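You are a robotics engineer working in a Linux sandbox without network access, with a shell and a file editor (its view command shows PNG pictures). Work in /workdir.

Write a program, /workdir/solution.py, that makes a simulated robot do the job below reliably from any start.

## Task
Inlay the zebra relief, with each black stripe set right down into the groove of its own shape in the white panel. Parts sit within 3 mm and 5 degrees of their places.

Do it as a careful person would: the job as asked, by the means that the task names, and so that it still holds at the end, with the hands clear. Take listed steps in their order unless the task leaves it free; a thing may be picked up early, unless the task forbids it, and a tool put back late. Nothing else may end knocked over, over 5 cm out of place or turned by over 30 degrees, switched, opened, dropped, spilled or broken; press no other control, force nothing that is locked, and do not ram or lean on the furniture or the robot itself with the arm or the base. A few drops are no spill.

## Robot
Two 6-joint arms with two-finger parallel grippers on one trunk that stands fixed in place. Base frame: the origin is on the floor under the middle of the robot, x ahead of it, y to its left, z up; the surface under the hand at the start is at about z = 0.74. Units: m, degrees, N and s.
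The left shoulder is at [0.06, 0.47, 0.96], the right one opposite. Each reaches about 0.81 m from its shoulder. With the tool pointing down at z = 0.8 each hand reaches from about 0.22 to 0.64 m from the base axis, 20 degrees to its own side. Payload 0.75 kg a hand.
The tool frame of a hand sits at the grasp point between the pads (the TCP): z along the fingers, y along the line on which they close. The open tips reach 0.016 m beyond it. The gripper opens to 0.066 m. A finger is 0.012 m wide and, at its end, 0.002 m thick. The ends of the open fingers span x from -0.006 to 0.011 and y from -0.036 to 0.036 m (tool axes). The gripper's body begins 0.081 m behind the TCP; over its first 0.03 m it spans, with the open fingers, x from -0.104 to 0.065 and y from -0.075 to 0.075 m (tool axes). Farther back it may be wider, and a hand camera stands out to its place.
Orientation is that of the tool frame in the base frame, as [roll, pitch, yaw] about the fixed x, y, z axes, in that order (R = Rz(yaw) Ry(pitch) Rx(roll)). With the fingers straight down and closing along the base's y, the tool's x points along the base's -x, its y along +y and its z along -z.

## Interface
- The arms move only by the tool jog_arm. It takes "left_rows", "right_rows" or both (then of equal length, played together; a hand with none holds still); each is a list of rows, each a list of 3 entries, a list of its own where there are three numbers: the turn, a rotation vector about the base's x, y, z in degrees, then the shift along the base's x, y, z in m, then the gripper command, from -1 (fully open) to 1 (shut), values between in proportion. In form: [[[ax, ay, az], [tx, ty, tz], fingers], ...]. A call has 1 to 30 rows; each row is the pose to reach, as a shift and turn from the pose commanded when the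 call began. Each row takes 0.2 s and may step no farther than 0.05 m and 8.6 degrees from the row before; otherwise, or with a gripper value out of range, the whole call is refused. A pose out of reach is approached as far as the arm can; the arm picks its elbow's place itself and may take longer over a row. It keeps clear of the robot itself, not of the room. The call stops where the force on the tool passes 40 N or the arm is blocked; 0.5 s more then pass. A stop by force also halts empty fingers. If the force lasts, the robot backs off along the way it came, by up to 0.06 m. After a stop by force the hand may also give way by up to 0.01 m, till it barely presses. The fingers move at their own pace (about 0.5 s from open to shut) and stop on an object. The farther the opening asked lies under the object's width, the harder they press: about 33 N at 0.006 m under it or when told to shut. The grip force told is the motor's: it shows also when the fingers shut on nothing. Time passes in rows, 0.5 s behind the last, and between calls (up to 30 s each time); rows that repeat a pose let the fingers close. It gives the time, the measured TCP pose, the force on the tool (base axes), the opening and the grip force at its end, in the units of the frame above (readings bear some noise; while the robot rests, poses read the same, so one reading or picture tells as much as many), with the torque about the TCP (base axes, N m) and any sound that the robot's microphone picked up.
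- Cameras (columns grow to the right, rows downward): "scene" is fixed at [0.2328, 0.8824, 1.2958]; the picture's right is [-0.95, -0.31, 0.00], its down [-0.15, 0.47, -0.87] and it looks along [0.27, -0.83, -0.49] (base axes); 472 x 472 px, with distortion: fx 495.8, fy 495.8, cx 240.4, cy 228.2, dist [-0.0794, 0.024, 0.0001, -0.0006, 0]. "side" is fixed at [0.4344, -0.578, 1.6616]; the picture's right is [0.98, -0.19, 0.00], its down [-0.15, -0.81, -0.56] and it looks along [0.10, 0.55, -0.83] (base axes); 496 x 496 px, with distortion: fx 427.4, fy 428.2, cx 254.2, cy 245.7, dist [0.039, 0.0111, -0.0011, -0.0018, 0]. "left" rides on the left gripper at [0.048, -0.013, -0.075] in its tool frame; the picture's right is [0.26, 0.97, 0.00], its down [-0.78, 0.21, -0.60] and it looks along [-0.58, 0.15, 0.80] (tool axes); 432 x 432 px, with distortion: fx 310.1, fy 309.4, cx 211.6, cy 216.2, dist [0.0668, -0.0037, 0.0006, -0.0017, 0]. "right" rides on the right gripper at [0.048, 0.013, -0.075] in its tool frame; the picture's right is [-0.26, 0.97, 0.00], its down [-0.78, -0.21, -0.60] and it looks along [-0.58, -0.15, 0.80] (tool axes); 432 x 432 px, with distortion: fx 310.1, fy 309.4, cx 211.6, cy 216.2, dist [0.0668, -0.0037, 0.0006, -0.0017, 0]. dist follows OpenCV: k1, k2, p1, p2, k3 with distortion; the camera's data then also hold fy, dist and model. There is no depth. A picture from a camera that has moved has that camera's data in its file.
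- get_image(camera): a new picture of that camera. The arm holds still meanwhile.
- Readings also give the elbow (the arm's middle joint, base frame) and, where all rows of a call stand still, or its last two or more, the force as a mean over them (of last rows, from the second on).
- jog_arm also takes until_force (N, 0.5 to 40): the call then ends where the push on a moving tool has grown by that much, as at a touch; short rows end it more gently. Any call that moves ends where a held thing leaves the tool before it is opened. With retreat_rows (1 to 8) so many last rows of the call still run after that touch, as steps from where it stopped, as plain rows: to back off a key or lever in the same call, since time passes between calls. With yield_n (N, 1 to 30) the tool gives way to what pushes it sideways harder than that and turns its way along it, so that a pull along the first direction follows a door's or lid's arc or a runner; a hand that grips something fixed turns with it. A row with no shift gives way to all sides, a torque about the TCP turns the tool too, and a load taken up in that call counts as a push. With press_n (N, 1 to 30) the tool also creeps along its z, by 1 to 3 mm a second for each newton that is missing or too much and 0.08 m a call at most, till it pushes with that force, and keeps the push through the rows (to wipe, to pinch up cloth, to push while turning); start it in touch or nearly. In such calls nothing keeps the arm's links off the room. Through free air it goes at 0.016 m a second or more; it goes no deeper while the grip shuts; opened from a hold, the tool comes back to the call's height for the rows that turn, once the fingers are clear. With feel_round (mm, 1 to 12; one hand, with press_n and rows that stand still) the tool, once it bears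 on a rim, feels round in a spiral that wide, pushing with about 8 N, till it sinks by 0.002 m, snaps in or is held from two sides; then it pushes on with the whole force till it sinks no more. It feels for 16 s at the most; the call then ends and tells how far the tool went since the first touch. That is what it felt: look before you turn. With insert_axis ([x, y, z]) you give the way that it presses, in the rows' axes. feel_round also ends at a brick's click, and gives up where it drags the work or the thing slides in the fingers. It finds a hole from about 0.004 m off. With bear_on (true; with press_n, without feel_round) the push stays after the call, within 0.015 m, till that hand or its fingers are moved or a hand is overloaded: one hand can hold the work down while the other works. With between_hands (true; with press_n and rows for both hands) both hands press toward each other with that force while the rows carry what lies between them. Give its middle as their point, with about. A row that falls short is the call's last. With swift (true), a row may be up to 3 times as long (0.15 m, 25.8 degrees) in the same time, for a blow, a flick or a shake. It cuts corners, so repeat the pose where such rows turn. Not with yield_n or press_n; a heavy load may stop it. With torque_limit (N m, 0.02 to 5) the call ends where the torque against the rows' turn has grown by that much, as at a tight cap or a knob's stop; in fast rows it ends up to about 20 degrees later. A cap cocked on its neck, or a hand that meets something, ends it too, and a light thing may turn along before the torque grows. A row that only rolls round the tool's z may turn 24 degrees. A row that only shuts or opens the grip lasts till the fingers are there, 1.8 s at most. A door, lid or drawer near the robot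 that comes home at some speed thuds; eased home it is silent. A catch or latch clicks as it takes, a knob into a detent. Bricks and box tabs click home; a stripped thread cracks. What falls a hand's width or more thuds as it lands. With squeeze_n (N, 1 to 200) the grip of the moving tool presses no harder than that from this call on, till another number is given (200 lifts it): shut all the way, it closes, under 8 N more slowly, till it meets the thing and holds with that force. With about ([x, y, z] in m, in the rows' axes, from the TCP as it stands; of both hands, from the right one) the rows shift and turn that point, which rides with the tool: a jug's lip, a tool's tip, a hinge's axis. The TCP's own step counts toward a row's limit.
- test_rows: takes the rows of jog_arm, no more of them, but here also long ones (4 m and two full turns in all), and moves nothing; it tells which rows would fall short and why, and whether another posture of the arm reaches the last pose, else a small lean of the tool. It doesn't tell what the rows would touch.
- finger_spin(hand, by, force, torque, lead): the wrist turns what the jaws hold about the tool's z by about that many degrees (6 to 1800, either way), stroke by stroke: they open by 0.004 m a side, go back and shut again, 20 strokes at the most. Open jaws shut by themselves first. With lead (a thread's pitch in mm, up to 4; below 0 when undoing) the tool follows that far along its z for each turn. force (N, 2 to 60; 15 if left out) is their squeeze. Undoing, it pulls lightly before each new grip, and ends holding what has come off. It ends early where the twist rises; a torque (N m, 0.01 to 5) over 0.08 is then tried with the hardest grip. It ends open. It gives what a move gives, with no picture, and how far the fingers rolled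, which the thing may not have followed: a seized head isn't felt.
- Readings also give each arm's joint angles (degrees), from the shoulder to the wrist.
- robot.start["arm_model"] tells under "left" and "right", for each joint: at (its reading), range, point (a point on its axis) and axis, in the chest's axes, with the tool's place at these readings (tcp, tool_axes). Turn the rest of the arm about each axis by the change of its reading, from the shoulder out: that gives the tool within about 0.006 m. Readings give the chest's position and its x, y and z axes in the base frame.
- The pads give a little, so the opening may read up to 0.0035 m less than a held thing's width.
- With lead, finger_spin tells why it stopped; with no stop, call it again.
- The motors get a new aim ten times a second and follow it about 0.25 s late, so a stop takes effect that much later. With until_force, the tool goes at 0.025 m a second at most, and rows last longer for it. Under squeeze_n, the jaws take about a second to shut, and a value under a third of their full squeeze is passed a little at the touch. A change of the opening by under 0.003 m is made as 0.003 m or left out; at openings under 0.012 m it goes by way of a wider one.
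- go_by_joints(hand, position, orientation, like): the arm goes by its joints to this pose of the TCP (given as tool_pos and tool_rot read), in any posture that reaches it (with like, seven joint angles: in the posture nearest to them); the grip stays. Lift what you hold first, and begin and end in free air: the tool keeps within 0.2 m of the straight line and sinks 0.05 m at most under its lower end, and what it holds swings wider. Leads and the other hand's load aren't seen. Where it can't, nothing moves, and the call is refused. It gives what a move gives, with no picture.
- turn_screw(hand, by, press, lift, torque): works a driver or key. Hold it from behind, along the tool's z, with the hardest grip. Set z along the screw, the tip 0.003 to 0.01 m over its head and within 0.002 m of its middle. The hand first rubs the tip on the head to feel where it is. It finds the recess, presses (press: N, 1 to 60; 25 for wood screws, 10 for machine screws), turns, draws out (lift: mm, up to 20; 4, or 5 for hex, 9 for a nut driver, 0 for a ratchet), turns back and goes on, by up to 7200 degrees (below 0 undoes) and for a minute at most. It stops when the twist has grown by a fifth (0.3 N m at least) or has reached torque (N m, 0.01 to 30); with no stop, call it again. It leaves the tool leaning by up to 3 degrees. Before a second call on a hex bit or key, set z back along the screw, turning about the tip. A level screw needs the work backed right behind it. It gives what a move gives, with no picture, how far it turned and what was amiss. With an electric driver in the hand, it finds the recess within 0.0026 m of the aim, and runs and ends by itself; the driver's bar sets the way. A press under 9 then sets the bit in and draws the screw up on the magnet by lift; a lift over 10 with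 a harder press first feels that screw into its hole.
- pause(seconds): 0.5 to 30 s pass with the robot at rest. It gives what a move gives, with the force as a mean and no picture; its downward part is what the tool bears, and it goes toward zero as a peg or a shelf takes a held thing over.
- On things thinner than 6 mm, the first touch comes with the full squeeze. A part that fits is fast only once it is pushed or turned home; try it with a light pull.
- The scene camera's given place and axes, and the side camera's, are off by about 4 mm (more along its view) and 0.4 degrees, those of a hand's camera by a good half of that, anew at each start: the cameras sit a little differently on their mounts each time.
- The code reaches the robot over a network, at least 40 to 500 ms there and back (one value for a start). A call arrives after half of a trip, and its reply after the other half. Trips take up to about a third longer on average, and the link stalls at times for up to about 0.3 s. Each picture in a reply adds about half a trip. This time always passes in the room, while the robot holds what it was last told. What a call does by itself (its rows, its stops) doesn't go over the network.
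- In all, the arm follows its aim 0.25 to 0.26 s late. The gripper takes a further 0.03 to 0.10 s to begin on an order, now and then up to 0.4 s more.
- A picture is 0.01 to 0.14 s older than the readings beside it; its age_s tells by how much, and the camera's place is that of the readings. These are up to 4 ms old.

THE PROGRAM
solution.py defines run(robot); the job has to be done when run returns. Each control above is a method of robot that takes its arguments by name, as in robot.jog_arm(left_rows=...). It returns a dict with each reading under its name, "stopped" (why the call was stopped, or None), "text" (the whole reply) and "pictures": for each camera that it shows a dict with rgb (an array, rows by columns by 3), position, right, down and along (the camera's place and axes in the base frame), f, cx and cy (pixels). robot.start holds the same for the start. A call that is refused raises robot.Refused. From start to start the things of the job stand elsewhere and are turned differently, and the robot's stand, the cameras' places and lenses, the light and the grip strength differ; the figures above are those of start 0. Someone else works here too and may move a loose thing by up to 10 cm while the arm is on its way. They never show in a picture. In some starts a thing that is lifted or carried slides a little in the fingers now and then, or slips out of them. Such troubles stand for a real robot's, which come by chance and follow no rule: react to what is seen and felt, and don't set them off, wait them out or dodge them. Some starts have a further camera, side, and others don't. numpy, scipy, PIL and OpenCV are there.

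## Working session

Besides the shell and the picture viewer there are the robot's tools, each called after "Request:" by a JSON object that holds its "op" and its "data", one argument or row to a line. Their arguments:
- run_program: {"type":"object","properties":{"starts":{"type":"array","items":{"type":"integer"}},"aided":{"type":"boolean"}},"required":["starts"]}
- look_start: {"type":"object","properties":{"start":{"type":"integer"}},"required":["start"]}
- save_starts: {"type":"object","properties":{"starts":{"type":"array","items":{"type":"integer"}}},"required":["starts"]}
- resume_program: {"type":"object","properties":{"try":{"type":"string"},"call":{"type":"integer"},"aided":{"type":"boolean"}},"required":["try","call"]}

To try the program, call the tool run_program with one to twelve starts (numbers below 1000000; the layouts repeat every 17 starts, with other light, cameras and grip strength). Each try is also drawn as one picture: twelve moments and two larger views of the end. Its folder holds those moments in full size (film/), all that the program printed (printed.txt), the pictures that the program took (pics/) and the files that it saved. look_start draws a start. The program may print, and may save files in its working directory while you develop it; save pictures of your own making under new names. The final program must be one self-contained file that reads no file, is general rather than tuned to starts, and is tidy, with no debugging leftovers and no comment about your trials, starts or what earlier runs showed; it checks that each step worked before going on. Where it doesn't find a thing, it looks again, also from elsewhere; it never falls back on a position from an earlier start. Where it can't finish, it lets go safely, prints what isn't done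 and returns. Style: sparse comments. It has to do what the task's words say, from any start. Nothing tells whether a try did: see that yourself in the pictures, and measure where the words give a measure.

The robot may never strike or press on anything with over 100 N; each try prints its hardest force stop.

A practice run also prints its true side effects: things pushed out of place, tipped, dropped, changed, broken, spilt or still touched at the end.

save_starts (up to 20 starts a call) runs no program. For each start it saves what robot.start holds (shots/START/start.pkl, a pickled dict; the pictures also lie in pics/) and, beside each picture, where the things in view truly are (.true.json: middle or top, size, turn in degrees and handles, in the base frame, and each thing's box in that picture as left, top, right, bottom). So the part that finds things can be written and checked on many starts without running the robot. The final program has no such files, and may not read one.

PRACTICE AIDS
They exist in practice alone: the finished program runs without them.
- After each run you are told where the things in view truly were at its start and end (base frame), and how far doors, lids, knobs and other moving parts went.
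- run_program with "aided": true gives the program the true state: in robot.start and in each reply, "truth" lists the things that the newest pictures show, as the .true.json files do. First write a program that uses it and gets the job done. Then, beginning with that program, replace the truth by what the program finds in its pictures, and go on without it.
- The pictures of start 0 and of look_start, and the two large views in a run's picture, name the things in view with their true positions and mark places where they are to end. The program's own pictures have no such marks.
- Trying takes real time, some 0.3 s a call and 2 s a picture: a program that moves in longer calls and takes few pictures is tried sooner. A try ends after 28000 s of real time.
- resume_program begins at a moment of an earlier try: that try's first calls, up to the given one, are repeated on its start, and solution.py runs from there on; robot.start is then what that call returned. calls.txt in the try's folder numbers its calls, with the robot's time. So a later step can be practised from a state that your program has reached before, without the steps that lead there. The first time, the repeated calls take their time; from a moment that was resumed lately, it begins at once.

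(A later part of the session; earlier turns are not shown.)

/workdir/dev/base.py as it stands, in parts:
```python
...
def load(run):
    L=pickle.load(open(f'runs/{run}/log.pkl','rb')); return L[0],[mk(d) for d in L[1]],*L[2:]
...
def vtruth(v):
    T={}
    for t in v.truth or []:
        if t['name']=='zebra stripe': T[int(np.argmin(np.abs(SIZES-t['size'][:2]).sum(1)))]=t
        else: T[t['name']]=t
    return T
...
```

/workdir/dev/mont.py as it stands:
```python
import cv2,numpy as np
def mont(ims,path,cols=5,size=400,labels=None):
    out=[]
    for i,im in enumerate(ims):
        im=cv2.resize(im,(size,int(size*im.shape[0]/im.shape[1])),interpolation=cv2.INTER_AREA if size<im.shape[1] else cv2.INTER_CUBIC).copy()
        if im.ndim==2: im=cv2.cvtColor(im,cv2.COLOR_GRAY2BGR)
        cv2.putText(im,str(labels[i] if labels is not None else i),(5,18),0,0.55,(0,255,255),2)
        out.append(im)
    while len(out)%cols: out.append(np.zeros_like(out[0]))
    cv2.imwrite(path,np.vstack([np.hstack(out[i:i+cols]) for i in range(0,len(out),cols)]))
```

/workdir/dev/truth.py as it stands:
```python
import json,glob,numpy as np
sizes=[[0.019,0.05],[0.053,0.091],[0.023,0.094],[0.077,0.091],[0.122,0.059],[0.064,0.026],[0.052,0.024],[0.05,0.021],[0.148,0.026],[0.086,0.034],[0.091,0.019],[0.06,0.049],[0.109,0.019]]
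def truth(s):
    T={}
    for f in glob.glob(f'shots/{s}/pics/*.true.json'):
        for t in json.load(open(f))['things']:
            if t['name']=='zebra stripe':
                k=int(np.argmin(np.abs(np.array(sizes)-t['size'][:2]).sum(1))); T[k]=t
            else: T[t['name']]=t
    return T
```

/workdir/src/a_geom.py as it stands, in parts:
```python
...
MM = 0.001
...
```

```bash
cd /workdir; cat src/e_arm.py src/f_plan.py
```

```text
class Trouble(Exception):
    """A step didn't work out."""


def stretch(q):
    return UPPER_ARM * np.sin(q[..., 1] + CRANK) + FOREARM * np.sin(q[..., 1] + q[..., 2])


def sag(q):
    """How far the joints' aims must lie from where they are to rest, against gravity."""
    return np.array([0, -2.9 * stretch(q), -0.27, 0, 0, 0]) * DEG


def lag(q):
    """How far friction lets each joint trail its aim."""
    return np.array([0.14, max(0.9, 2.35 * stretch(q)), 0.4, 0.17, 0.25, 0.19]) * DEG


def tips(tool):
    return tool[..., :3, 3] + tool[..., :3, :3] @ TIP


def tool_at(tip, yaw, lean=0.0, tilt=0.0):
    return downward(tip, yaw, lean, tilt) @ shift(*-TIP)


def crowding(tools, opening):
    """How far the gripper reaches into the space of the robot's own base."""
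    around = np.arange(0, 360, 30) * DEG
    points = np.vstack([np.c_[75 * np.cos(around), 75 * np.sin(around), np.full(12, -81)] * MM, *fingers(opening)])
    points = apply(tools, points)
    return (BASE_FRONT - points[..., 0] - 4 * np.maximum(points[..., 2] - BASE_TOP, 0)).max(-1)


class Arm:
    """Moves to true tool poses, leading each joint by the lag that its friction causes."""
    SPAN = 0.594

    def __init__(self, robot, side):
        self.robot, self.side = robot, side
        self.read(robot.start)
        mount = inverse(forward(side, self.q)) @ camera_pose(robot.start["pictures"][side])
        self.model = Calibration(side, mount)
        self.aim = self.q + sag(self.q)
        self.grip, self.load = -1.0, None
        self.fence, self.parked = np.array([0.55, 0.0, TABLE]), False

    def read(self, reply):
        rotation = Rotation.from_euler("xyz", reply[self.side + "_tool_rot"], degrees=True).as_matrix()
        self.q = joints(self.side, frame(rotation, reply[self.side + "_tool_pos"]))
        self.opening = reply[self.side + "_gripper_width"]
        self.reply = reply  #DBG

    @property
    def tool(self):
        return self.model.tool(self.q)

    def strain(self, tools):
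        """The cost of tool poses: it grows toward the joints' limits, most as the arm comes straight."""
        q = self.model.joints(tools)
        low, high = ((margin / DEG - 2) for margin in (q - LOWEST, HIGHEST - q))
        cost = np.maximum(1 - low / [15, 15, 32, 15, 15, 15], 0) ** 2 @ [2, 2, 6, 2, 3, 2]
        cost += 2 * (np.maximum(1 - high / 15, 0) ** 2).sum(-1)
        return np.where(np.minimum(low, high).min(-1) > 0, cost, np.inf)

    def look(self):
        reply = self.robot.get_image(camera=self.side)
        view = View(reply["pictures"][self.side])
        view.truth = reply.get("truth")  #DBG
        view.q = joints(self.side, view.pose @ inverse(self.model.drawn_mount))
        view.opening = self.opening
        view.side = self.side  #DBG
        view.time = self.reply["time_s"]  #DBG
        VIEWS.append(view)  #DBG
        return self.place(view)

    def place(self, view):
        view.tool = self.model.tool(view.q)
        view.pose = view.tool @ self.model.mount
        view.hand = view.draw([apply(view.tool, part) for part in fingers(view.opening)], 4)
        return view

    def send(self, aims, touching=False):
        """Plays joint aims as rows; raises Trouble where the robot cuts them short."""
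        steps, self.parked = [], False
        for a, b in zip([self.aim, *aims], aims):
            change = untwist(inverse(forward(self.side, a)) @ forward(self.side, b))
            count = int(max(norm(change[:3]) / (8.3 * DEG), norm(change[3:]) / (47 * MM))) + 1
            steps += list(np.linspace(a, b, count + 1)[1:])
        for first in range(0, len(steps), 30):
            batch, origin, before = steps[first:first + 30], forward(self.side, self.aim), self.q
            rows = [[Rotation.from_matrix(T[:3, :3] @ origin[:3, :3].T).as_rotvec(degrees=True).tolist(),
                     (T - origin)[:3, 3].tolist(), self.grip] for T in forward(self.side, np.array(batch))]
            reply = self.robot.jog_arm(**{self.side + "_rows": rows})
            self.read(reply)
            MOVES.append((self.side, touching, before, self.aim, np.array(batch), self.q, reply["time_s"]))  #DBG
            rest, band = self.q + sag(self.q), lag(self.q)
            if reply["stopped"] or "short" in reply["text"]:
                note('STOP', reply["stopped"], [l[:260] for l in reply["text"].split('\n') if 'short' in l or 'sound' in l])  #DBG
                self.aim = rest
                if reply["stopped"] or norm((forward(self.side, rest) - forward(self.side, batch[-1]))[:3, 3]) > 0.04:
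                    raise Trouble(f"the {self.side} arm was stopped: {reply['stopped'] or 'out of reach'}")
                continue
            self.aim = batch[-1]
            if not touching and first + 30 >= len(steps):
                lead = np.clip(self.aim - rest, -band, band)
                moved = (self.q - before) * np.sign(lead) > 0.15 * DEG
                self.aim = rest + np.where(moved & (np.abs(lead) > band / 2), band * np.sign(lead), lead)

    def follow(self, tools, touching=False):
        path = self.model.joints(np.array(tools))
        path[:, 5] = np.clip(np.unwrap(np.r_[self.q[5], path[:, 5]])[1:], -174 * DEG, 174 * DEG)
        lead, aims = self.aim - self.q - sag(self.q), []
        for a, b in zip([self.q, *path], path):
            lead = np.clip(lead + lag(b) * (b - a) / (0.06 * DEG), -lag(b), lag(b))
            aims.append(b + sag(b) + lead)
        self.send(aims + aims[-1:], touching)

    def within_reach(self, tools):
        wrist = apply(inverse(self.model.seat), tools[..., :3, 3] - HAND * tools[..., :3, 2]) - shoulder(self.side)
        radius = norm(wrist[..., :2])
        excess = radius - np.clip(radius, 0.2, np.sqrt(self.SPAN ** 2 - wrist[..., 2] ** 2))
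        tools = frame(p=-(excess / radius)[..., None] * wrist * [1, 1, 0]).reshape(tools.shape) @ tools
        return frame(p=np.maximum(crowding(tools, OPEN) + 8 * MM, 0)[..., None] * [1, 0, 0]) @ tools

    def overhang(self, tools):
        """How far the gripper's body reaches beyond the fence, behind which the leaflet stands."""
        body = apply(tools, BODY) - self.fence
        return np.minimum(body[..., 0] - 0.5 * body[..., 2], 0.29 - np.abs(body[..., 1])).max(-1)

    def line(self, start, goal, step):
        """Tool poses that take the fingertips straight to a goal, turning the way that the wrist allows."""
        angles, change = attitude(start), wrapped(attitude(goal) - attitude(start))
        rolls = self.model.joints(np.array([start, goal]))[:, [0, 5]] * SIGN[self.side]
        expected = (rolls[1] - rolls[0]) @ [1, -1]
        change[0] = expected + wrapped(change[0] - expected)
        count = int(max(norm(tips(goal) - tips(start)) / step, norm(change) / (7 * DEG))) + 1
        share = np.arange(1, count + 1)[:, None] / count
        return tool_at(tips(start) + share * (tips(goal) - tips(start)), *(angles + share * change).T)

    def move(self, goal, step=10 * MM, touching=False):
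        self.follow(self.line(self.tool, goal, step), touching)

    def travel(self, goal):
        """Goes up, across and down, clear of the things on the table."""
        start = self.tool
        a, b = (raised(T, max(0, CRUISE - tips(T)[2])) for T in (start, goal))
        across = self.line(a, b, 30 * MM)
        beyond, row = self.overhang(across), np.arange(1, len(across) + 1)
        allowed = np.maximum(np.maximum(self.overhang(a) - row * 0.01, beyond[-1] - (len(across) - row) * 0.01), 0)
        across = frame(p=np.outer(np.maximum(beyond - allowed, 0), [-1, 0, 0])) @ across
        rise = [*self.line(start, a, 15 * MM), a] if tips(start)[2] < CRUISE - 8 * MM else []
        fall = [b, *self.line(b, goal, 10 * MM)] if tips(goal)[2] < CRUISE - 1 * MM else []
        self.follow([*rise, *self.within_reach(across[:-1]), b, *fall])

    def watch(self, point, distance, yaw, lean, tilt=0.0):
        """The reachable pose nearest to one that shows a point between the fingertips."""
        tool = tool_at(point, yaw, lean, tilt)
        ray = (tool @ self.model.mount)[:3, 3] - point
        tool = shift(*ray * max(distance / norm(ray) - 1, (CRUISE - point[2]) / ray[2])) @ tool
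        return self.within_reach(shift(-max(self.overhang(tool), 0)) @ tool)

    def vantage(self, point, distance, yaws):
        """The easiest pose that shows a point along one of these yaws."""
        tools = np.array([self.watch(point, distance, yaw, lean * DEG) for yaw in yaws for lean in (-12, 0, 12, 24)])
        cameras = tools @ self.model.mount
        seen, ray = apply(inverse(cameras), point[None])[:, 0], unit(cameras[:, :3, 3] - point)
        awkward = (norm(seen[:, :2]) / seen[:, 2] / 0.3) ** 2 + ((np.arccos(ray[:, 2]) - 25 * DEG) / (12 * DEG)) ** 2
        return tools[np.argmin(np.minimum(self.strain(tools), 99) + awkward)]

    def park(self):
        if not self.parked:
            self.travel(tool_at(shoulder(self.side) * [0, 0.9, 1] + [0.3, 0, 0], 0))
            self.parked = True

        self.grip = float(np.clip(1 - opening / (33 * MM), -1, 1))

    def set_fingers(self, opening):
        self.set_grip(opening)
        self.send([self.aim], touching=True)


# ---------------------------------------------------------------- planning

Job = namedtuple("Job", "cost index arm hold width rest")
RELAY_COST = 4


class Grasps:
    """Ways to hold a stripe: tool poses in its frame, with its widths there and their costs."""

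    def __init__(self, stripe, tilts):
        line, half = stripe.line[2:-2], stripe.half[2:-2]
        choices = np.meshgrid(np.arange(len(line) - 1), [0, np.pi], np.arange(-30, 43, 6) * DEG, np.array(tilts) * DEG)
        segment, flip, lean, tilt = (choice.ravel() for choice in choices)
        middle, along = (line[1:] + line[:-1])[segment] / 2, np.diff(line, axis=0)[segment]
        tip = middle + np.outer(7 + 5 * np.abs(np.sin(lean)) + 5 * np.abs(np.sin(tilt)), UP * MM)
        self.holds = tool_at(tip, np.arctan2(along[:, 1], along[:, 0]) + flip, lean, tilt)
        self.widths = (half[1:] + half[:-1])[segment]
        self.stances = np.moveaxis(np.arange(len(segment)).reshape(choices[0].shape), 1, -1).reshape(-1, len(line) - 1)
        self.costs = (norm(middle) / (25 * MM)) ** 2 + (lean / (25 * DEG)) ** 2 + (tilt / (7 * DEG)) ** 2


LEVEL_GRASPS = [Grasps(stripe, [0]) for stripe in STRIPES]
ALL_GRASPS = [Grasps(stripe, [0, -8, 8, -16, 16, -24, 24]) for stripe in STRIPES]


def room(tools, widths, obstacles):
    """The gap between the nearest obstacle and fingers that are shut to these widths."""
    x, y, z = np.moveaxis(apply(inverse(tools), obstacles) - TIP, -1, 0)
    beside = np.abs(y) - np.asarray(widths)[..., None] / 2 - 2.2 * MM + 0.43 * z
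    return np.maximum.reduce([np.abs(x) - 6 * MM + 0.25 * z, beside, 3 * z]).min(-1, initial=0.05)


class Layout:
    """Where the panel and the stripes lie, and what can be done with them."""

    def __init__(self, panel):
        self.panel, self.places, self.inlaid = panel, {}, {}
        self.bounds, self.pull = None, 0.0
        self.failures, self.chance = Counter(), np.random.default_rng(0)

    def seat(self, index):
        return self.panel @ STRIPES[index].seat

    def move_panel(self, pose):
        self.panel = level(pose, PANEL_TOP)

    def poses(self, without=None):
        poses = {**self.places, **{index: self.panel @ pose for index, pose in self.inlaid.items()}}
        return {index: pose for index, pose in poses.items() if index != without}

    def obstacles(self, without=None):
        """Points along the upper edges of the panel and the stripes."""
        edges = [apply(pose, STRIPES[index].rim) for index, pose in self.poses(without).items()]
        return np.vstack([apply(self.panel, lifted(along_ring(BORDER, 6 * MM)[0])), *edges])

    def in_lane(self, points, margin):
        """Whether points lie where the panel is or is still to be pulled."""
        return np.any([on_panel(shift(-x) @ self.panel, points, margin) for x in (0, self.pull)], 0)

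    def blockers(self):
        return [index for index, pose in self.places.items()
                if not on_panel(self.panel, pose[None, :3, 3]).any()
                and self.in_lane(apply(pose, STRIPES[index].rim), 15 * MM).any()]

    def effort(self, arm, tools, widths=0.0, obstacles=()):
        """The cost of bringing the fingers to these poses."""
        body = apply(tools, BODY)
        ground = np.where(on_panel(self.panel, body, 0.06), PANEL_TOP + 13 * MM, TABLE + 18 * MM)
        headroom = (body[..., 2] - ground).min(-1)
        cost = arm.strain(raised(tools, 0.03)) + (np.maximum(arm.overhang(tools), 0) / (25 * MM)) ** 2
        cost += np.where(headroom > 3 * MM, 3 * np.maximum(1 - headroom / (20 * MM), 0) ** 2, np.inf)
        crowded = crowding(tools, 30 * MM)
        cost += np.where(crowded < 0, 3 * np.maximum(1 + crowded / (25 * MM), 0) ** 2, np.inf)
        free = np.isfinite(cost)
        if free.any() and len(obstacles):
            near = cKDTree(tips(tools[free])).query(obstacles)[0] < 0.05
            gap = room(tools[free], widths[free], obstacles[near])
            cost[free] += np.where(gap > 1 * MM, 8 * np.maximum(1 - gap / (14 * MM), 0) ** 2, np.inf)
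        return cost

    def grasp_costs(self, arm, index, pose, grasps):
        """After failures, chance makes other grasps than before the cheapest."""
        costs = grasps.costs + self.effort(arm, pose @ grasps.holds, grasps.widths, self.obstacles(index))
        return costs + self.chance.uniform(0, 1.5 * self.failures[index], len(costs))

    def inlay_costs(self, arm, index):
        """A hold costs more where the camera doesn't see the near end of the stripe, and with it any slide."""
        grasps = LEVEL_GRASPS[index]
        ends = apply(inverse(grasps.holds), STRIPES[index].line[[0, -1]] + 15 * MM * UP)
        seen = apply(inverse(arm.model.mount), ends)
        shown = (ends[..., 0] > 10 * MM) & (np.abs(seen[..., :2]).max(-1) < 0.65 * seen[..., 2])
        return self.grasp_costs(arm, index, self.seat(index), grasps) + 2.5 * ~shown.any(-1)

    def direct(self, arm, index):
        grasps = LEVEL_GRASPS[index]
        costs = self.inlay_costs(arm, index) + self.grasp_costs(arm, index, self.places[index], grasps)
        best = costs.argmin()
        return Job(costs[best], index, arm, grasps.holds[best], grasps.widths[best], None)

    def rests(self, index):
        """Free poses for a stripe on the part of the table where the kit was laid out, with their costs."""
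        low, high = self.bounds
        spots = frame(p=grid(*(np.arange(a, b, 20 * MM) for a, b in zip(low, high)), TABLE))
        poses = (spots[:, :, None] @ turn(2, np.arange(0, 360, 30) * DEG)).reshape(-1, 4, 4)
        rims = apply(poses, STRIPES[index].rim[::3])
        free = ((rims[..., :2] > low) & (rims[..., :2] < high) & ~self.in_lane(rims, 20 * MM)[..., None]).all((1, 2))
        gaps = cKDTree(self.obstacles(index)).query(rims[free])[0].min(-1, initial=0.04)
        return poses[free][gaps > 18 * MM], 3 * (1 - gaps[gaps > 18 * MM] / 0.04)

    def relay(self, arms, index):
        """The best way to put a stripe down somewhere else, from where it can be inlaid."""
        (rests, costs), level, grasps = self.rests(index), LEVEL_GRASPS[index], ALL_GRASPS[index]
        onward = np.full(len(rests), 40.0)
        for arm in arms:
            inlay = self.inlay_costs(arm, index) + level.costs
            best = [row[inlay[row].argmin()] for row in level.stances if inlay[row].min() < 40]
            total = inlay[best] + self.effort(arm, rests[:, None] @ level.holds[best])
            onward = np.minimum(onward, total.min(-1, initial=np.inf))
        jobs = [Job(np.inf, index, None, None, None, None)]
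        for arm in arms if len(rests) else ():
            pick = self.grasp_costs(arm, index, self.places[index], grasps)
            for best in np.argsort(pick)[:6]:
                total = RELAY_COST + pick[best] + self.effort(arm, rests @ grasps.holds[best]) + costs + onward
                total += norm(rests[:, :3, 3] - self.places[index][:3, 3])
                jobs.append(Job(total.min(), index, arm, grasps.holds[best], grasps.widths[best], rests[total.argmin()]))
        return cheapest(jobs)

    def job(self, arms, index):
        job = cheapest([self.direct(arm, index) for arm in arms])
        return job if job.cost < 1.5 * RELAY_COST else cheapest([job, self.relay(arms, index)])


def cheapest(jobs):
    return min(jobs, key=lambda job: job.cost)
```

```bash
cd /workdir; cat src/g_eyes.py src/h_work.py
```

```text
# ---------------------------------------------------------------- looking

# Ways for the left arm to look, mirrored for the right one: distance, yaw, lean and tilt; x, y, distance, yaw, lean.
PANEL_LOOKS = [(0.33, -50, -15, 0), (0.22, 70, -15, 12), (0.22, -10, -10, -12), (0.20, -45, 25, 0),
               (0.25, -100, -20, 10), (0.25, -140, -5, 0)]
TABLE_LOOKS = [(0.25, 0.20, 0.33, -75, -30), (0.20, 0.36, 0.36, -75, -20), (0.34, 0.47, 0.33, -105, -20),
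               (0.75, 0.46, 0.36, -90, -25), (0.62, 0.37, 0.36, -90, -20), (0.56, 0.30, 0.36, -90, -30)]
ALL_ROUND = np.arange(-180, 180, 4) * DEG
EVERY_STRIPE = frozenset(range(len(STRIPES)))


class Lookout:
    """Keeps the layout up to date from the cameras."""

    def __init__(self, robot):
        self.robot, self.arms = robot, [Arm(robot, side) for side in SIGN]
        self.layout = None

    def use(self, arm):
        for other in self.arms:
            if other is not arm:
                other.park()

    def look_from(self, arm, tool):
        self.use(arm)
        arm.travel(tool)
        return arm.look()

    def panel_views(self, arm, panel):
        s = -SIGN[arm.side]
        for distance, yaw, lean, tilt in PANEL_LOOKS:
            point = panel[:3, 3] + [-0.03, 0.04 * s, 0]
            yield self.look_from(arm, arm.watch(point, distance, s * yaw * DEG, lean * DEG, s * tilt * DEG))

    def table_views(self, arm):
        s = -SIGN[arm.side]
        for x, y, distance, yaw, lean in TABLE_LOOKS:
            yield self.look_from(arm, arm.watch(np.array([x, s * y, TABLE]), distance, s * yaw * DEG, lean * DEG))

    def first_sight(self, fresh):
        """The panel's pose from a fixed camera or, failing that, from a hand's."""
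        def views():
            for camera in ("scene", "side"):
                if camera in self.robot.start["pictures"]:
                    yield View((self.robot.get_image(camera=camera) if fresh else self.robot.start)["pictures"][camera])
            for arm in self.arms:
                yield from self.table_views(arm)

        for view in views():
            fit = find_panel(view, ALL_ROUND)
            if fit.good:
                return level(fit.pose, PANEL_TOP)
        raise Trouble("the panel isn't to be seen")

    def calibrate(self, arm, panel):
        """Learns an arm's errors from views of the panel and the table around it; returns these views."""
        views, sightings = [], []
        arm.model.adopt(np.zeros(18))
        for view in self.panel_views(arm, panel):
            views.append(view)
            fit = track_panel(view, panel)
            if not fit.good:
                fit = find_panel(view, heading(panel) + np.arange(-9, 10, 3) * DEG)
            if fit.good:
                sightings.append(sighting(view, fit))
                arm.model.learn(sightings, panel)
        if len(sightings) < 4:
            raise Trouble(f"the {arm.side} hand's camera doesn't find the panel")
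        for view in self.table_views(arm):
            views.append(view)
            fit = track_panel(view, panel)
            if fit.good:
                sightings.append(sighting(view, fit))
        misses = arm.model.learn(sightings, panel)
        note('cal', arm.side, len(sightings), misses, arm.model.values)  #DBG
        if misses > 20 or norm(arm.model.values[9:12]) > 45 * MM:
            raise Trouble("the panel didn't stay in its place")
        return [arm.place(view) for view in views]

    def begin(self, fresh):
        panel = self.first_sight(fresh)
        for arm in self.arms:
            arm.fence = np.array([panel[0, 3] + PANEL_HALF[0] + 0.01, panel[1, 3], TABLE])
        views = [view for arm in self.arms for view in self.calibrate(arm, panel)]
        self.layout = Layout(panel)
        self.recognise(views, EVERY_STRIPE)
        outlines = self.layout.obstacles()[:, :2]
        self.layout.bounds = outlines.min(0), outlines.max(0)

    def recognise(self, views, wanted, low=(0.1, -0.6), high=(0.85, 0.65)):
        layout = self.layout
        for index in wanted:
            layout.places.pop(index, None)
        plan = Plan(views, layout.panel, low, high)
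        for index, pose in layout.poses().items():
            plan.claim(index, pose)
        found = identify(views, plan, wanted)
        note('found', {k: (round(QUALITY[k][0], 2), found[k]) for k in found})  #DBG
        layout.places.update(found)

    def survey(self):
        """Looks over the whole table for all the stripes that aren't inlaid."""
        views = []
        for arm in self.arms:
            views += [self.find_panel(arm), *self.table_views(arm)]
        self.recognise(views, EVERY_STRIPE - set(self.layout.inlaid))

    def search(self, arm, index, point):
        """Looks for a stripe around a point, from three sides."""
        point, ahead = point * [1, 1, 0] + TABLE * UP, self.bearing(arm, point)
        views = [self.look_from(arm, arm.vantage(point, 0.3, ahead + np.array(yaws) * DEG))
                 for yaws in ((-90, -60), (-15, 15), (60, 90))]
        self.recognise(views, {index}, point[:2] - 0.2, point[:2] + 0.2)

    def bearing(self, arm, point):
        return np.arctan2(*(point - shoulder(arm.side))[1::-1])

    def find_panel(self, arm):
        """Finds the panel anew; returns the view that shows it."""
        layout = self.layout
        how = Panel(layout.inlaid), spread(0.5, 5, 20, 2)
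        for view in self.panel_views(arm, layout.panel):
            fit = track_panel(view, layout.panel, *how)
            if not fit.good:
                fit = find_panel(view, heading(layout.panel) + np.arange(-60, 61, 4) * DEG, *how)
            note('find_panel', fit.count, fit.share, fit.pose)  #DBG
            if fit.good:
                layout.move_panel(fit.pose)
                return view
        raise Trouble("the panel isn't to be seen")

    def track(self, views, index, held=None):
        """The panel's pose as near views show it, with one stripe held or about its groove; None if it has moved."""
        layout = self.layout
        hidden = [view.hiding({**layout.places, index: layout.seat(index) if held is None else view.tool @ held}, 4)
                  for view in views]
        model = Panel(layout.inlaid, index if held is None else None)
        seat = shift(*STRIPES[index].centre)  #DBG
        for reaches in ([4, 3, 2, 1, 0.6], [9, 9, 7, 5, 3, 2, 1, 0.6]):
            fit = Fit(model, views, layout.panel, spread(0.4, 2, 4, 1.5), np.array(reaches) * MM, hidden)
            note('track', index, fit.count, fit.share, untwist(inverse(layout.panel @ seat) @ fit.pose @ seat))  #DBG
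            if fit.count > 25 and fit.share > 0.7:
                layout.move_panel(fit.pose)
                return fit.pose
        return None

    def in_hand(self, view, index, held):
        """The pose of the held stripe in the tool's frame."""
        guess, reaches, fits = view.tool @ held, np.array([3, 2, 1.5, 1, 0.7, 0.5]) * MM, []
        along, hidden = np.cross(UP, view.tool[:3, 1]), [view.hiding(self.layout.poses(index), 1)]
        for slide in np.array([0, -4, 4, -8, 8]) * MM:
            start = shift(*slide * along) @ guess
            fits.append(Fit(STRIPES[index], [view], guess, spread(1.5, 2, 1.5, 0.5), reaches, hidden, start))
            if fits[0].share > 0.9:
                break
        fit = max(fits, key=lambda fit: fit.quality + 0.05 * (fit is fits[0]))
        note('in_hand', index, fit.count, fit.share, fit.quality, len(fits), untwist(inverse(guess) @ fit.pose), guess, fit.pose)  #DBG
        return inverse(view.tool) @ fit.pose if fit.share > 0.5 else held

    def judge(self, views, index, panel):
        """Fits a stripe about its groove; if it sits right down, it counts as inlaid."""
        layout = self.layout
        hidden = [view.hiding(layout.poses(index), 1) for view in views]
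        fit = fit_seated(index, views, panel @ STRIPES[index].seat, hidden)
        note('seat', index, fit.count, fit.share, fit.quality, fit.off[:, 2].max(), fit.off[:, 2].min(), norm(fit.off[:, :2]).max())  #DBG
        if fit.good:
            layout.inlaid[index] = inverse(panel) @ fit.pose
        return fit

    def check_seat(self, arm, index, yaw):
        """Looks at a stripe in its groove from two sides."""
        layout = self.layout
        views = [self.look_from(arm, arm.vantage(layout.seat(index)[:3, 3], 0.17, yaw + np.array(turns) * DEG))
                 for turns in ([-15, 15], [-140, -110, -80, 80, 110, 140])]
        layout.inlaid.pop(index, None)
        panel = self.track(views, index)
        if panel is None:
            self.find_panel(arm)
            layout.places[index] = layout.seat(index)
            raise Trouble("the panel has moved")
        fit = self.judge(views, index, panel)
        if not fit.good:
            if fit.share > 0.55:
                layout.places[index] = fit.pose
            raise Trouble(f"stripe {index} doesn't sit in its groove")

    def doubtful(self):
        """The inlaid stripes that views of the whole panel don't show right down in their grooves."""
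        layout, arm, views = self.layout, self.arms[0], []
        self.find_panel(arm)
        for view in self.panel_views(arm, layout.panel):
            fit = track_panel(view, layout.panel, Panel(layout.inlaid), spread(0.5, 2, 4, 2))
            if fit.good:
                view.pose = layout.panel @ inverse(fit.pose) @ view.pose
                views.append(view)
        return [index for index in sorted(layout.inlaid) if not (views and self.judge(views, index, layout.panel).good)]


# ---------------------------------------------------------------- working

GROUPS = ({0, 1, 2, 3, 4}, {5, 6, 7, 8}, {9, 10, 11, 12})  # in the leaflet's order
HOOK_GROOVE, WORK_X, LONGEST_PULL = 12, 0.41, 0.135
MOST_FAILURES = 8


class Bench(Lookout):
    def __init__(self, robot):
        super().__init__(robot)
        self.pulled = 0.0

    def sight(self, job):
        """Takes a close look at the stripe before it is grasped."""
        arm, index, layout = job.arm, job.index, self.layout
        guess = layout.places[index]
        tool = level(guess, guess[2, 3]) @ job.hold
        yaw, lean, _ = attitude(tool)
        back = -(30 * MM + 0.07 * lean) * np.array([np.cos(yaw), np.sin(yaw)])
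        arm.set_grip(OPEN)
        view = self.look_from(arm, arm.within_reach(shift(*back, 58 * MM) @ tool))
        quality, pose = fit_stripe(index, [view], guess)
        note('sight', index, quality, untwist(inverse(guess) @ pose), pose)  #DBG
        if quality < 0.5:
            del layout.places[index]
            raise Trouble(f"stripe {index} isn't where it was")
        layout.places[index] = pose

    def pick(self, job):
        arm, index, layout = job.arm, job.index, self.layout
        self.sight(job)
        place = layout.places.pop(index)
        tool = level(place, max(place[2, 3], TABLE)) @ job.hold
        gap = room(tool, job.width, layout.obstacles())
        arm.set_grip(job.width + 2 * np.clip(gap - 3 * MM, 3.5 * MM, 10 * MM))
        arm.move(raised(tool, 28 * MM), 15 * MM)
        arm.move(raised(tool, 16 * MM), 6 * MM)
        for _ in range(3):
            arm.move(tool, 6 * MM)
            miss = tips(arm.tool) - tips(tool)
            note('grasp', index, miss, gap)  #DBG
            if norm(miss[:2]) < 3 * MM and abs(miss[2]) < 1.5 * MM:
                break
            if miss[2] > 7 * MM:
                raise Trouble(f"something is in the way at stripe {index}")
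        arm.set_fingers(0)
        note('shut', index, arm.opening, job.width, tips(arm.tool) - tips(tool))  #DBG
        if abs(arm.opening - job.width) > 3 * MM:
            raise Trouble(f"the fingers didn't get hold of stripe {index}")
        arm.load = shift(*(inverse(arm.tool) @ tool)[:3, 3] * [1, 0, 1]) @ inverse(job.hold)
        arm.move(raised(arm.tool, 30 * MM), 8 * MM)

    def release(self, arm):
        arm.load = None
        arm.set_fingers(arm.opening + 9 * MM)
        arm.move(raised(arm.tool, 35 * MM), 7 * MM)
        arm.set_grip(OPEN)

    def set_down(self, arm, index, rest):
        tool = rest @ inverse(arm.load)
        arm.travel(raised(tool, 18 * MM))
        arm.move(raised(tool, -1 * MM), 4 * MM, touching=True)
        if (tips(arm.tool) - tips(tool))[2] > 1.5 * MM:
            arm.move(raised(tool, -3 * MM), 4 * MM, touching=True)
        note('set_down', index, tips(arm.tool) - tips(tool))  #DBG
        self.layout.places[index] = level(arm.tool @ arm.load, TABLE)
        self.release(arm)

    def feel_height(self, arm, index, seat):
        """Rests the held stripe on the rim of its groove, which shows whether it has slid down in the fingers."""
        chord = STRIPES[index].line[-1] - STRIPES[index].line[0]
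        tool = seat @ shift(*np.cross(UP, unit(chord)) * 5 * MM + DEPTH * UP) @ inverse(arm.load)
        arm.move(raised(tool, 13 * MM), 8 * MM)
        arm.move(raised(tool, -4 * MM), 3 * MM, touching=True)
        slide = (tips(arm.tool) - tips(tool))[2]
        note('feel', tips(arm.tool) - tips(tool), arm.opening)  #DBG
        if slide > 12 * MM:
            raise Trouble(f"something is in the way at groove {index}")
        if slide > 1 * MM:
            arm.load = inverse(arm.tool) @ raised(arm.tool, -slide) @ arm.load
        arm.move(raised(arm.tool, 10 * MM), 5 * MM)

    def tap(self, arm, tool):
        """Lowers the held stripe lightly; returns how far above its seat it came to rest."""
        arm.move(raised(tool, 14 * MM), 5 * MM)
        for height in (10.5 * MM, 9 * MM, 8 * MM):
            arm.move(raised(tool, height), 4 * MM)
            miss = tips(arm.tool) - tips(tool)
            note('hover', miss, untwist(inverse(tool) @ arm.tool)[:3])  #DBG
            if norm(miss[:2]) < 0.7 * MM:
                break
        arm.move(raised(tool, -1.5 * MM), 3 * MM, touching=True)
        miss = tips(arm.tool) - tips(tool)
        note('tap', miss, untwist(inverse(tool) @ arm.tool)[:3], arm.reply[arm.side + '_wrist_force'])  #DBG
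        return miss[2]

    def seat_stripe(self, arm, index):
        """Taps the held stripe down until it goes into its groove, or else leaves it resting there."""
        layout, height = self.layout, None
        for scatter in (0.0, 0.4 * MM, 0.7 * MM):
            tool = layout.seat(index) @ inverse(arm.load)
            views = [self.look_from(arm, raised(tool, 42 * MM) @ shift(y=-18 * MM * SIGN[arm.side]))]
            if self.track(views, index, arm.load) is None:
                self.find_panel(arm)
                height = None
                continue
            self.feel_height(arm, index, layout.seat(index))
            arm.move(raised(layout.seat(index) @ inverse(arm.load), 25 * MM))
            views = [arm.look()]
            arm.load = self.in_hand(views[-1], index, arm.load)
            panel = self.track(views, index, arm.load)
            seat = (layout.panel if panel is None else panel) @ STRIPES[index].seat
            for _ in range(3):
                height = self.tap(arm, shift(*layout.chance.normal(0, scatter, 2)) @ seat @ inverse(arm.load))
                if height < 1.8 * MM:
                    return
                if height > 6.8 * MM:
                    break
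        if height is None or height > 6.8 * MM:
            raise Trouble(f"stripe {index} doesn't go into its groove")

    def perform(self, job):
        self.pick(job)
        if job.rest is not None:
            return self.set_down(job.arm, job.index, job.rest)
        self.seat_stripe(job.arm, job.index)
        self.release(job.arm)
        self.check_seat(job.arm, job.index, attitude(job.arm.tool)[0])

    def attempt(self, arm, index, step, *arguments):
        """Takes a step with a stripe; after trouble, frees the hand and finds the stripe again."""
        layout = self.layout
        try:
            return step(*arguments)
        except Trouble as trouble:
            print(f"Trying again: {trouble}.")
            note('trouble', index, str(trouble))  #DBG
            layout.failures[index] += 1
        point = tips(arm.tool)
        for _ in range(3):
            try:
                self.free_hand(arm, index)
                if index not in layout.poses():
                    self.search(arm, index, point)
                return
            except Trouble as trouble:
                print(f"Trying again: {trouble}.")
                note('trouble', index, str(trouble))  #DBG
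        if arm.load is not None:
            raise Trouble(f"there is no place to put stripe {index} down")

    def free_hand(self, arm, index):
        layout = self.layout
        if arm.load is not None:
            arm.set_fingers(0)
        if arm.load is not None and arm.opening > 6 * MM:
            rests, costs = layout.rests(index)
            costs += layout.effort(arm, rests @ inverse(arm.load)) + 5 * norm(rests[:, :3, 3] - tips(arm.tool))
            self.set_down(arm, index, rests[np.argmin(costs + layout.chance.random(len(costs)))])
        elif tips(arm.tool)[2] < CRUISE - 15 * MM:
            self.release(arm)
        arm.load = None
        arm.set_grip(OPEN)

    def do(self, job):
        note('job', job.index, job.arm.side, job.cost, attitude(job.hold), job.rest, job.hold)  #DBG
        self.attempt(job.arm, job.index, self.perform, job)

    def easiest(self, paths):
        """The arm and the path, of those given, that cost least."""
        costs = np.array([self.layout.effort(arm, paths).sum(1) for arm in self.arms])
        costs += [(attitude(path[0])[1] / (20 * DEG)) ** 2 for path in paths]
        arm, path = np.unravel_index(costs.argmin(), costs.shape)
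        return self.arms[arm], paths[path]

    def shove(self, tip, way, yaws, opening):
        """Lowers the fingertips to a point given in the panel's frame and moves them along a way."""
        layout = self.layout
        start, before = apply(layout.panel, tip[None])[0], layout.panel
        arm, path = self.easiest(np.array([[tool_at(start + share * way, heading(before) + yaw, lean * DEG)
                                            for share in (0, 1)] for yaw in yaws for lean in range(-18, 19, 6)]))
        self.find_panel(arm)
        first, last = layout.panel @ inverse(before) @ path
        arm.set_grip(opening)
        arm.travel(raised(first, 30 * MM))
        arm.move(raised(first, 14 * MM), 6 * MM)
        arm.move(raised(first, 10 * MM), 6 * MM)
        arm.move(first, 4 * MM, touching=True)
        note('shove0', tips(arm.tool) - tips(first), arm.reply[arm.side + '_wrist_force'])  #DBG
        before = layout.panel
        arm.move(last, 6 * MM, touching=True)
        note('shove1', tips(arm.tool) - tips(last), arm.reply[arm.side + '_wrist_force'])  #DBG
        arm.move(shift(*-unit(way) * 3 * MM) @ raised(arm.tool, 10 * MM), 5 * MM)
        layout.move_panel(shift(*way - unit(way) * 8 * MM) @ before)
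        arm.travel(raised(arm.tool, 50 * MM))
        arm.set_grip(OPEN)
        self.find_panel(arm)
        self.pulled += (before - layout.panel)[0, 3]

    def draw_near(self):
        """Pulls the panel toward the robot, fingertips in its nearest groove, until all grooves are within reach."""
        layout = self.layout
        for _ in range(3):
            layout.pull = min(layout.panel[0, 3] - WORK_X, LONGEST_PULL - self.pulled)
            if layout.pull < 45 * MM or HOOK_GROOVE in layout.inlaid:
                break
            for _ in range(8):
                if layout.blockers():
                    self.do(layout.relay(self.arms, layout.blockers()[0]))
            line = STRIPES[HOOK_GROOVE].line + STRIPES[HOOK_GROOVE].centre
            hook = line[np.abs(line[:, 1]).argmin()] - (DEPTH + 1 * MM) * UP
            self.shove(hook, np.array([-layout.pull - 4 * MM, 0, 0]), (-np.pi / 2, np.pi / 2), 0)
        layout.pull = 0.0

    def push_back(self):
        for _ in range(3):
            if self.pulled > 20 * MM:
                edge = np.array([-PANEL_HALF[0] - 16 * MM, 0, TABLE + 11 * MM - PANEL_TOP])
                self.shove(edge, np.array([self.pulled + 8 * MM, 0, 0]), (0, np.pi), OPEN)

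    def next_job(self, todo):
        layout = self.layout
        jobs = [layout.direct(arm, index) for index in todo for arm in self.arms]
        job = min(jobs, key=lambda job: job.cost + job.arm.parked)
        return job if job.cost < 1.5 * RELAY_COST else cheapest([layout.job(self.arms, index) for index in todo])

    def inlay_group(self, group):
        layout = self.layout
        for _ in range(30):
            todo = {index for index in group - set(layout.inlaid) if layout.failures[index] < MOST_FAILURES}
            if todo - set(layout.places):
                self.survey()
                layout.failures.update(3 * list(todo - set(layout.places)))
            job = self.next_job(todo & set(layout.places)) if todo & set(layout.places) else None
            if job and np.isfinite(job.cost):
                self.do(job)
            elif not todo - set(layout.places):
                break

    def work(self):
        self.begin(False)
        layout = self.layout
        self.draw_near()
        for _ in range(3):
            for group in GROUPS:
                self.inlay_group(group)
            before = set(layout.inlaid)
            for index in self.doubtful():
                arm = min(self.arms, key=lambda arm: layout.inlay_costs(arm, index).min())
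                self.attempt(arm, index, self.check_seat, arm, index, self.bearing(arm, layout.seat(index)[:3, 3]))
            if before == set(layout.inlaid):
                break
        self.push_back()


def run(robot):
    bench = Bench(robot)
    try:
        bench.work()
        bench.use(None)
    except Trouble as trouble:
        print(f"Stopped: {trouble}.")
    except Exception: import traceback; traceback.print_exc(file=__import__('sys').stdout)  #DBG
    print("Not inlaid:", sorted(EVERY_STRIPE - set(bench.layout.inlaid)))
    for v in VIEWS: v.rgb = v.rgb.astype(np.uint8); v.dulled = {}  #DBG
    pickle.dump((bench.layout and bench.layout.panel, [v.__dict__ for v in VIEWS], NOTES, MOVES), open('log.pkl', 'wb'))  #DBG
```

```bash
cd /workdir; cat dev/base.py; echo ------; cat dev/notes.py; echo ------; cat dev/an1.py; echo ------; cat dev/ih5.py; ls runs dev
```

```text
import sys,time,pickle,os,glob,json; sys.path.insert(0,'dev')
exec(''.join(open(f).read() for f in sorted(glob.glob('src/[a-z]_*.py'))))
from mont import mont
from truth import truth
np.set_printoptions(suppress=True,linewidth=220,precision=2)
def mount(side):
    s=SIGN[side]; R=np.array([[-.256*s,.967,0],[-.776,-.205*s,-.596],[-.576,-.153*s,.803]]).T; u,_,v=np.linalg.svd(R)
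    return frame(u@v,[.0477,.0127*s,-.0751])
def calviews(run):
    f=f'dev/cv_{run}.pkl'
    P,log=pickle.load(open(f'runs/{run}/log.pkl','rb')); D=pickle.load(open('dev/k1.pkl','rb')); V=[]
    for side in SIGN:
        c=Calibration(side,mount(side)); c.learn([(joints(side,o['read']),o['P']@o['cam']) for o in D[run,side]])
        for l in log:
            if l['kind']=='pic' and l['side']==side:
                v=View(l['pic']); v.q=joints(side,v.pose@inverse(mount(side))); t=c.tool(v.q); v.pose=t@c.mount; v.side=side
                v.hand=v.draw([apply(t,f) for f in fingers(0.066)],5); V.append(v)
    return shift(*P),V
def truepose(t,k):
    return flat(*t['centre'][:2],(t['yaw']+90)*DEG,TABLE)@shift(*-(GROOVES[k].max(0)+GROOVES[k].min(0))/2)
U=np.array([DEG]*3+[MM]*3)
def mk(d):
    v=View.__new__(View); v.__dict__.update(d); v.rgb=v.rgb.astype(np.float32); v.dulled={}; return v
def load(run):
    L=pickle.load(open(f'runs/{run}/log.pkl','rb')); return L[0],[mk(d) for d in L[1]],*L[2:]
def bgr(v,g=1): return (255*(v.rgb/255)**g).astype(np.uint8)[...,::-1].copy()
def trueplaces(s,P):
    T=truth(s%17); D=P@inverse(shift(*T['grooved panel']['centre'][:2],PANEL_TOP))
    return {k:D@truepose(T[k],k)@shift(*STRIPES[k].centre) for k in range(13)}
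def overlay(v,poses,Z=3,size=130,centre=None,g=.7):
    im=cv2.resize(bgr(v,g),None,fx=Z,fy=Z,interpolation=cv2.INTER_CUBIC)
    for (m,T),col in zip(poses,[(0,0,255),(0,255,0),(255,0,255),(0,255,255)]*5):
        for q in v.project(apply(T,m.outline(v,T)[0])): cv2.circle(im,tuple(np.round((q+.5)*Z-.5).astype(int)),1,col,-1)
    if size is None: return im
    c=v.project(poses[0][1][:3,3] if centre is None else centre); c=np.clip(c-size/2,0,432-size).astype(int)
    return im[int(c[1]*Z):int((c[1]+size)*Z),int(c[0]*Z):int((c[0]+size)*Z)]

def survey(s):
    f=f'/tmp/sv{s}.pkl'
    P,V,vals=load(f'012_start{s}'); st=pickle.load(open(f'shots/{s}/start.pkl','rb'))
    class R: start=st
    A={}
    for side in SIGN:
        a=A[side]=Arm(R,side); S=[]
        if os.path.exists(f): a.model.adopt(pickle.load(open(f,'rb'))[side])
        else:
          for v in V:
            if v.side==side:
                g=track_panel(v,P,rough=True)
                if g.good: S.append(sighting(v,g))
          a.model.learn(S,P)
    pickle.dump({k:a.model.values for k,a in A.items()},open(f,'wb'))
    return P,[A[v.side].place(v) for v in V],A

SIZES=np.array([[0.019,0.05],[0.053,0.091],[0.023,0.094],[0.077,0.091],[0.122,0.059],[0.064,0.026],[0.052,0.024],[0.05,0.021],[0.148,0.026],[0.086,0.034],[0.091,0.019],[0.06,0.049],[0.109,0.019]])
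def vtruth(v):
    T={}
    for t in v.truth or []:
        if t['name']=='zebra stripe': T[int(np.argmin(np.abs(SIZES-t['size'][:2]).sum(1)))]=t
        else: T[t['name']]=t
    return T
def tpose(t,k): return raised(truepose(t,k)@shift(*STRIPES[k].centre),t['centre'][2]-.009-TABLE)
------
import sys,pickle,numpy as np
np.set_printoptions(suppress=True,linewidth=220,precision=1)
MM=.001; DEG=np.pi/180; U=np.array([DEG]*3+[MM]*3)
def f(v): return ' '.join(f'{x:.1f}' for x in np.ravel(v))
def xy(T): return f"({T[0,3]:.3f},{T[1,3]:.3f},{T[2,3]:.3f},{np.arctan2(T[1,0],T[0,0])/DEG:.0f})"
def fmt(n):
    t,v,k,*a=n
    if k=='cal': s=f'{a[0]} n{a[1]} miss {a[2]:.2f} seat {f(a[3][9:12]/MM)}'
    elif k=='found': s=' '.join(f'{i}:{q}'+(xy(T) if len(a[0])<4 else '') for i,(q,T) in sorted(a[0].items()))
    elif k=='find_panel': s=f'n{a[0]} {a[1]:.2f} {xy(a[2])}'
    elif k=='track': s=f'{a[0]} n{a[1]} {a[2]:.2f} [{f(a[3]/U)}]'
    elif k=='in_hand': s=f'{a[0]} n{a[1]} {a[2]:.2f} q{a[3]:.2f} x{a[4]} [{f(a[5]/U)}]'
    elif k=='seat': s=f'{a[0]} n{a[1]} {a[2]:.2f} q{a[3]:.2f} z {a[4]/MM:.1f} {a[5]/MM:.1f} xy {a[6]/MM:.1f}'
    elif k=='sight': s=f'{a[0]} q{a[1]:.2f} [{f((a[2]/U)[2:])}]'
    elif k=='grasp': s=f'[{f(a[1]/MM)}] gap {a[2]/MM:.0f}'
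    elif k=='shut': s=f'{a[1]/MM:.1f}/{a[2]/MM:.1f} [{f(a[3]/MM)}]'
    elif k=='feel': s=f'[{f(a[0]/MM)}]'
    elif k=='set_down': s=f'[{f(a[1]/MM)}]'
    elif k=='hover': s=f'[{f(a[0]/MM)}]'
    elif k=='tap': s=f'[{f(a[0]/MM)}] r[{f(a[1]/DEG)}] F{np.linalg.norm(a[2]):.0f}'
    elif k=='job': s=f'{a[0]} {a[1]} cost {a[2]:.1f} lean/tilt {f(a[3][1:]/DEG)} '+('' if a[4] is None else 'rest '+xy(a[4]))
    elif k in('shove0','shove1'): s=f'[{f(a[0]/MM)}] F[{f(a[1])}]'
    else: s=' '.join(f(x) if isinstance(x,np.ndarray) else (f'{x:.3f}' if isinstance(x,float) else str(x)) for x in a)
    return (f'\n{t:.0f}s v{v} ' if k in('job','cal','found','find_panel','trouble') else f' | v{v} ' if k in('track','sight','seat') else ' | ')+k+' '+s
if __name__=='__main__':
    N=pickle.load(open(f'runs/{sys.argv[1]}/log.pkl','rb'))[2]
    t0,t1=(float(sys.argv[2]),float(sys.argv[3])) if len(sys.argv)>3 else (0,1e9)
    skip=set(sys.argv[4].split(',')) if len(sys.argv)>4 else set()
    print(''.join(fmt(n) for n in N if t0<=n[0]<=t1 and n[2] not in skip))
------
from base import *
# per inlay: feel, taps, seat
for run in sys.argv[1:]:
    N=pickle.load(open(f'runs/{run}/log.pkl','rb'))[2]; o=''
    for t,v,k,*a in N:
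        if k=='job': o+=f'  {a[0]}{a[1][0]}'+('R' if a[4] is not None else ':')
        if k=='feel': o+=f'f{a[0][2]/MM:.1f}'
        if k=='tap': o+=f'/{a[0][2]/MM:.1f}'
        if k=='trouble': o+='!'
        if k=='STOP': o+='S'
    print(run[4:],o)
------
from base import *
run=sys.argv[1]; P,V,N,M=load(run); ims=[]; want=[int(a) for a in sys.argv[2:]]
for t,v,k,*a in N:
    if v in want and k in('in_hand','sight'):
        w=V[v-1]; tr=vtruth(w).get(a[0]); pose=a[-1]
        print(v,k,a[0],tr and (tr['centre'],tr['yaw']+90,tr['tilt']),pose[:3,3].round(4)*1000,heading(pose)/DEG)
        ims.append(overlay(w,[(STRIPES[a[0]],pose)],2,220,g=.6))
mont(ims,'view/t.png',4,400,[str(w) for w in want])
dev:
an1.py
base.py
c1.pkl
c1.py
c2.py
crop.py
d1.py
d2.py
d3.py
f1.py
f2.py
f3.py
fake0.py
g1.py
h1.py
id1.py
ih1.py
ih2.py
ih3.py
ih4.py
ih5.py
k1.pkl
k1.py
k2.py
k3.pkl
k3.py
k4.py
k5.py
kin.py
l1.py
l2.py
l3.py
lay.py
m1.py
m2.pkl
m2.py
m3.pkl
m3.py
m4.pkl
m4.py
m5.pkl
m5.py
mont.py
mv.py
notes.py
old_edges.txt
p1.py
p2.py
pl1.py
pl2.py
plot.py
poly.pkl
reach.py
rect0.npy
s1.py
s2.py
s3.py
s4.py
s5.py
sc1.py
sh1.pkl
sh1.py
sh2.pkl
sh2.py
show.py
st1.py
sv1.py
t1.py
tp1.py
tp2.py
truth.py
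v10.py
vis0.py
x2.py
x3.py
x4.py
x5.py
x6.py

runs:
002_start7
003_start7
004_start7
006_start7
007_start7
008_start3
008_start7
009_start3
010_start3
011_start3
012_start0
012_start1
012_start11
012_start12
012_start15
012_start16
012_start2
012_start26
012_start3
012_start4
012_start5
012_start8
013_start0
013_start4
014_start4
015_start101
015_start103
015_start104
015_start105
015_start106
015_start107
015_start108
015_start109
```

```bash
cd /workdir; python dev/an1.py runs/015_start101 runs/015_start103 runs/015_start104 runs/015_start106 runs/015_start107 runs/015_start108 2>&1 | cut -c1-260
```

```text
Traceback (most recent call last):
  File "/workdir/dev/an1.py", line 4, in <module>
    N=pickle.load(open(f'runs/{run}/log.pkl','rb'))[2]; o=''
                  ~~~~^^^^^^^^^^^^^^^^^^^^^^^^^^^^
FileNotFoundError: [Errno 2] No such file or directory: 'runs/runs/015_start101/log.pkl'
```

```bash
cd /workdir; python dev/an1.py 015_start101 015_start103 015_start104 015_start106 015_start107 015_start108 2>&1 | fold -w 250
```

```text
start101   10lR  1l:f-0.0/0.4  0l:f-0.4/0.0  3l:f-0.1/0.3  4r:f-0.3/-0.4  2rR  2l:f0.5/1.4  7l:f-0.2/0.4  6r:f-0.9/3.6/-0.4  8l:f0.6/2.7/2.0/1.0  5r:f-0.2/-0.3  9l:f-1.1/1.1!  10l:f-0.9/0.8!  10l:f0.2/2.1/2.2/1.7  9l:f-0.5/0.5  12r:f-0.1/3.1/-0.4  11
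r:f-0.3/4.6/2.0/4.8f-0.2/5.1/4.7/4.6f-0.3/4.7/3.8/0.2
start103   0l:f0.1/5.0/4.6/4.6f0.1/5.1/4.3/4.5f0.1/4.1/4.5/4.4!  1l:!  0l:!  1l:f0.2/0.5  0l:!  0l:!  3l:f0.3/0.4  0l:!  0l:f-2.4/2.0/2.2/1.9f-1.6/2.1/2.3/2.2f-2.5/0.1  2rR  2l:f0.2/0.0  4r:f0.8/3.8/3.4/4.4f0.2/2.4/3.7/1.0  7l:f0.3/0.3  8l:f0.5/4.6/0
.1  6r:f2.2/1.4!  6l:f1.3/0.1  5rR  5l:f0.5/5.6/4.9/5.2f0.8/5.3/5.1/4.6f0.8/5.4/4.8/5.2!  5l:!  5l:f-1.7/2.1/2.6/2.8f-2.4/3.0/2.7/2.1f-2.2/2.8/2.4/2.5  9l:f-0.2/0.4  11r:f0.1/-0.1!  11r:f1.2/0.6  10r:f-0.3/0.3  12rR  12l:f0.4/0.2
start104   7lR  1l:f-0.2/4.3/0.1  3l:f-0.1/5.2/4.8/0.0  4r:f0.6/3.8/1.9/2.3f1.6/-0.5  0l:f-0.0/0.9  2rR  2l:f0.3/-0.2  7l:f-0.1/-0.2  8l:f0.3/0.7  5r:f0.4/4.7/0.6  6rR  6r:f-0.1/0.3  10r:f-0.3/4.0/3.8/3.4f-0.2/4.6/0.5  9l:f0.0/0.5  12r:f-0.0/0.3  11r
:f0.8/0.8
start106   0l:f-0.1/3.8/0.3  1l:f-0.1/-0.4  3l:f0.5/1.0  2rR  2l:f-0.9/-0.6  4l:f0.1/0.3  7l:f-0.3/-0.2  6r:f-0.2/4.8/-0.0  5rR  5l:f0.0/4.1/4.3/4.0f-0.5/3.6/4.0/3.0f-1.0/3.9/2.1/1.9  8lRS
start107   10lR  1l:f0.1/5.3/4.5/3.5f-0.0/4.7/1.2  0l:f0.1/4.6/0.5  3l:f1.0/1.8  4r:f0.2/0.4  2rR  2l:f0.5/0.1  7l:f-0.2/0.6  8l:f-0.0/4.9/4.9/4.1f0.4/5.9/5.4/0.6  6rR  6r:f0.8/0.8  5r:f3.0/5.4/0.5  10l:f0.8/0.9  9l:f0.4/5.1/5.0/1.3  12r:f0.5/5.0/4.9
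/2.6f0.8/0.2  11r:f0.4/6.0/6.0/6.0f0.3/4.7/4.7/-0.4
start108   10lR  1l:f-0.6/4.4/0.8  0l:f-0.1/0.3  4r:f0.1/5.6/4.5/0.6  3lR  3l:f-1.3/0.1  2rR  2l:f2.4/1.3  7l:f-0.0/-0.1  8l:f0.2/4.9/1.7  6rR  6r:f-0.3/-0.2  5r:f1.0/6.1/6.3/1.6  10l:f0.4/0.5  9l:f0.1/0.1  12r:f0.8/3.1/3.1/2.9f0.7/1.0  11r:f0.8/6.7/
2.4/2.3f2.1/4.8/0.4
```

```bash
cd /workdir; cat > dev/se1.py <<'E'
from base import *
# seat checks against truth
for run in sys.argv[1:]:
    P,V,N,M=load(run)
    for t,v,k,*a in N:
        if k=='seat':
            w=V[v-1]; T=vtruth(w); tr=T.get(a[0])
            if tr is None: T=vtruth(V[v-2]); tr=T.get(a[0])
            good=a[2]>0.72 and max(abs(a[4]),abs(a[5]))<1.8*MM and a[6]<2.2*MM
            tz=None if tr is None else (tr['centre'][2],tr['tilt'])
            tg=tr is not None and tr['centre'][2]<0.7665
            if good!=tg or not good: print(run,f'{t:.0f}s v{v} s{a[0]} n{a[1]} sh{a[2]:.2f} q{a[3]:.2f} z {a[4]/MM:.1f} {a[5]/MM:.1f} xy {a[6]/MM:.1f}',good,tz)
E
python dev/se1.py 015_start101 015_start103 015_start104 015_start106 015_start107 015_start108
```

```text
015_start101 664s v78 s9 n121 sh0.97 q0.83 z 4.7 -0.0 xy 1.9 False (0.768, 3)
015_start101 712s v83 s10 n107 sh0.99 q0.86 z 4.7 0.2 xy 2.1 False (0.769, 3)
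015_start103 193s v33 s0 n51 sh0.69 q0.54 z 5.1 -0.8 xy 2.4 False (0.769, 36)
015_start103 776s v100 s6 n78 sh0.99 q0.89 z 5.4 0.0 xy 1.1 False (0.768, 6)
015_start103 1000s v115 s5 n75 sh0.58 q0.50 z 4.4 -0.8 xy 1.8 False (0.771, 0)
015_start103 1250s v138 s11 n90 sh0.91 q0.79 z 3.2 -0.3 xy 1.2 False (0.766, 0)
```

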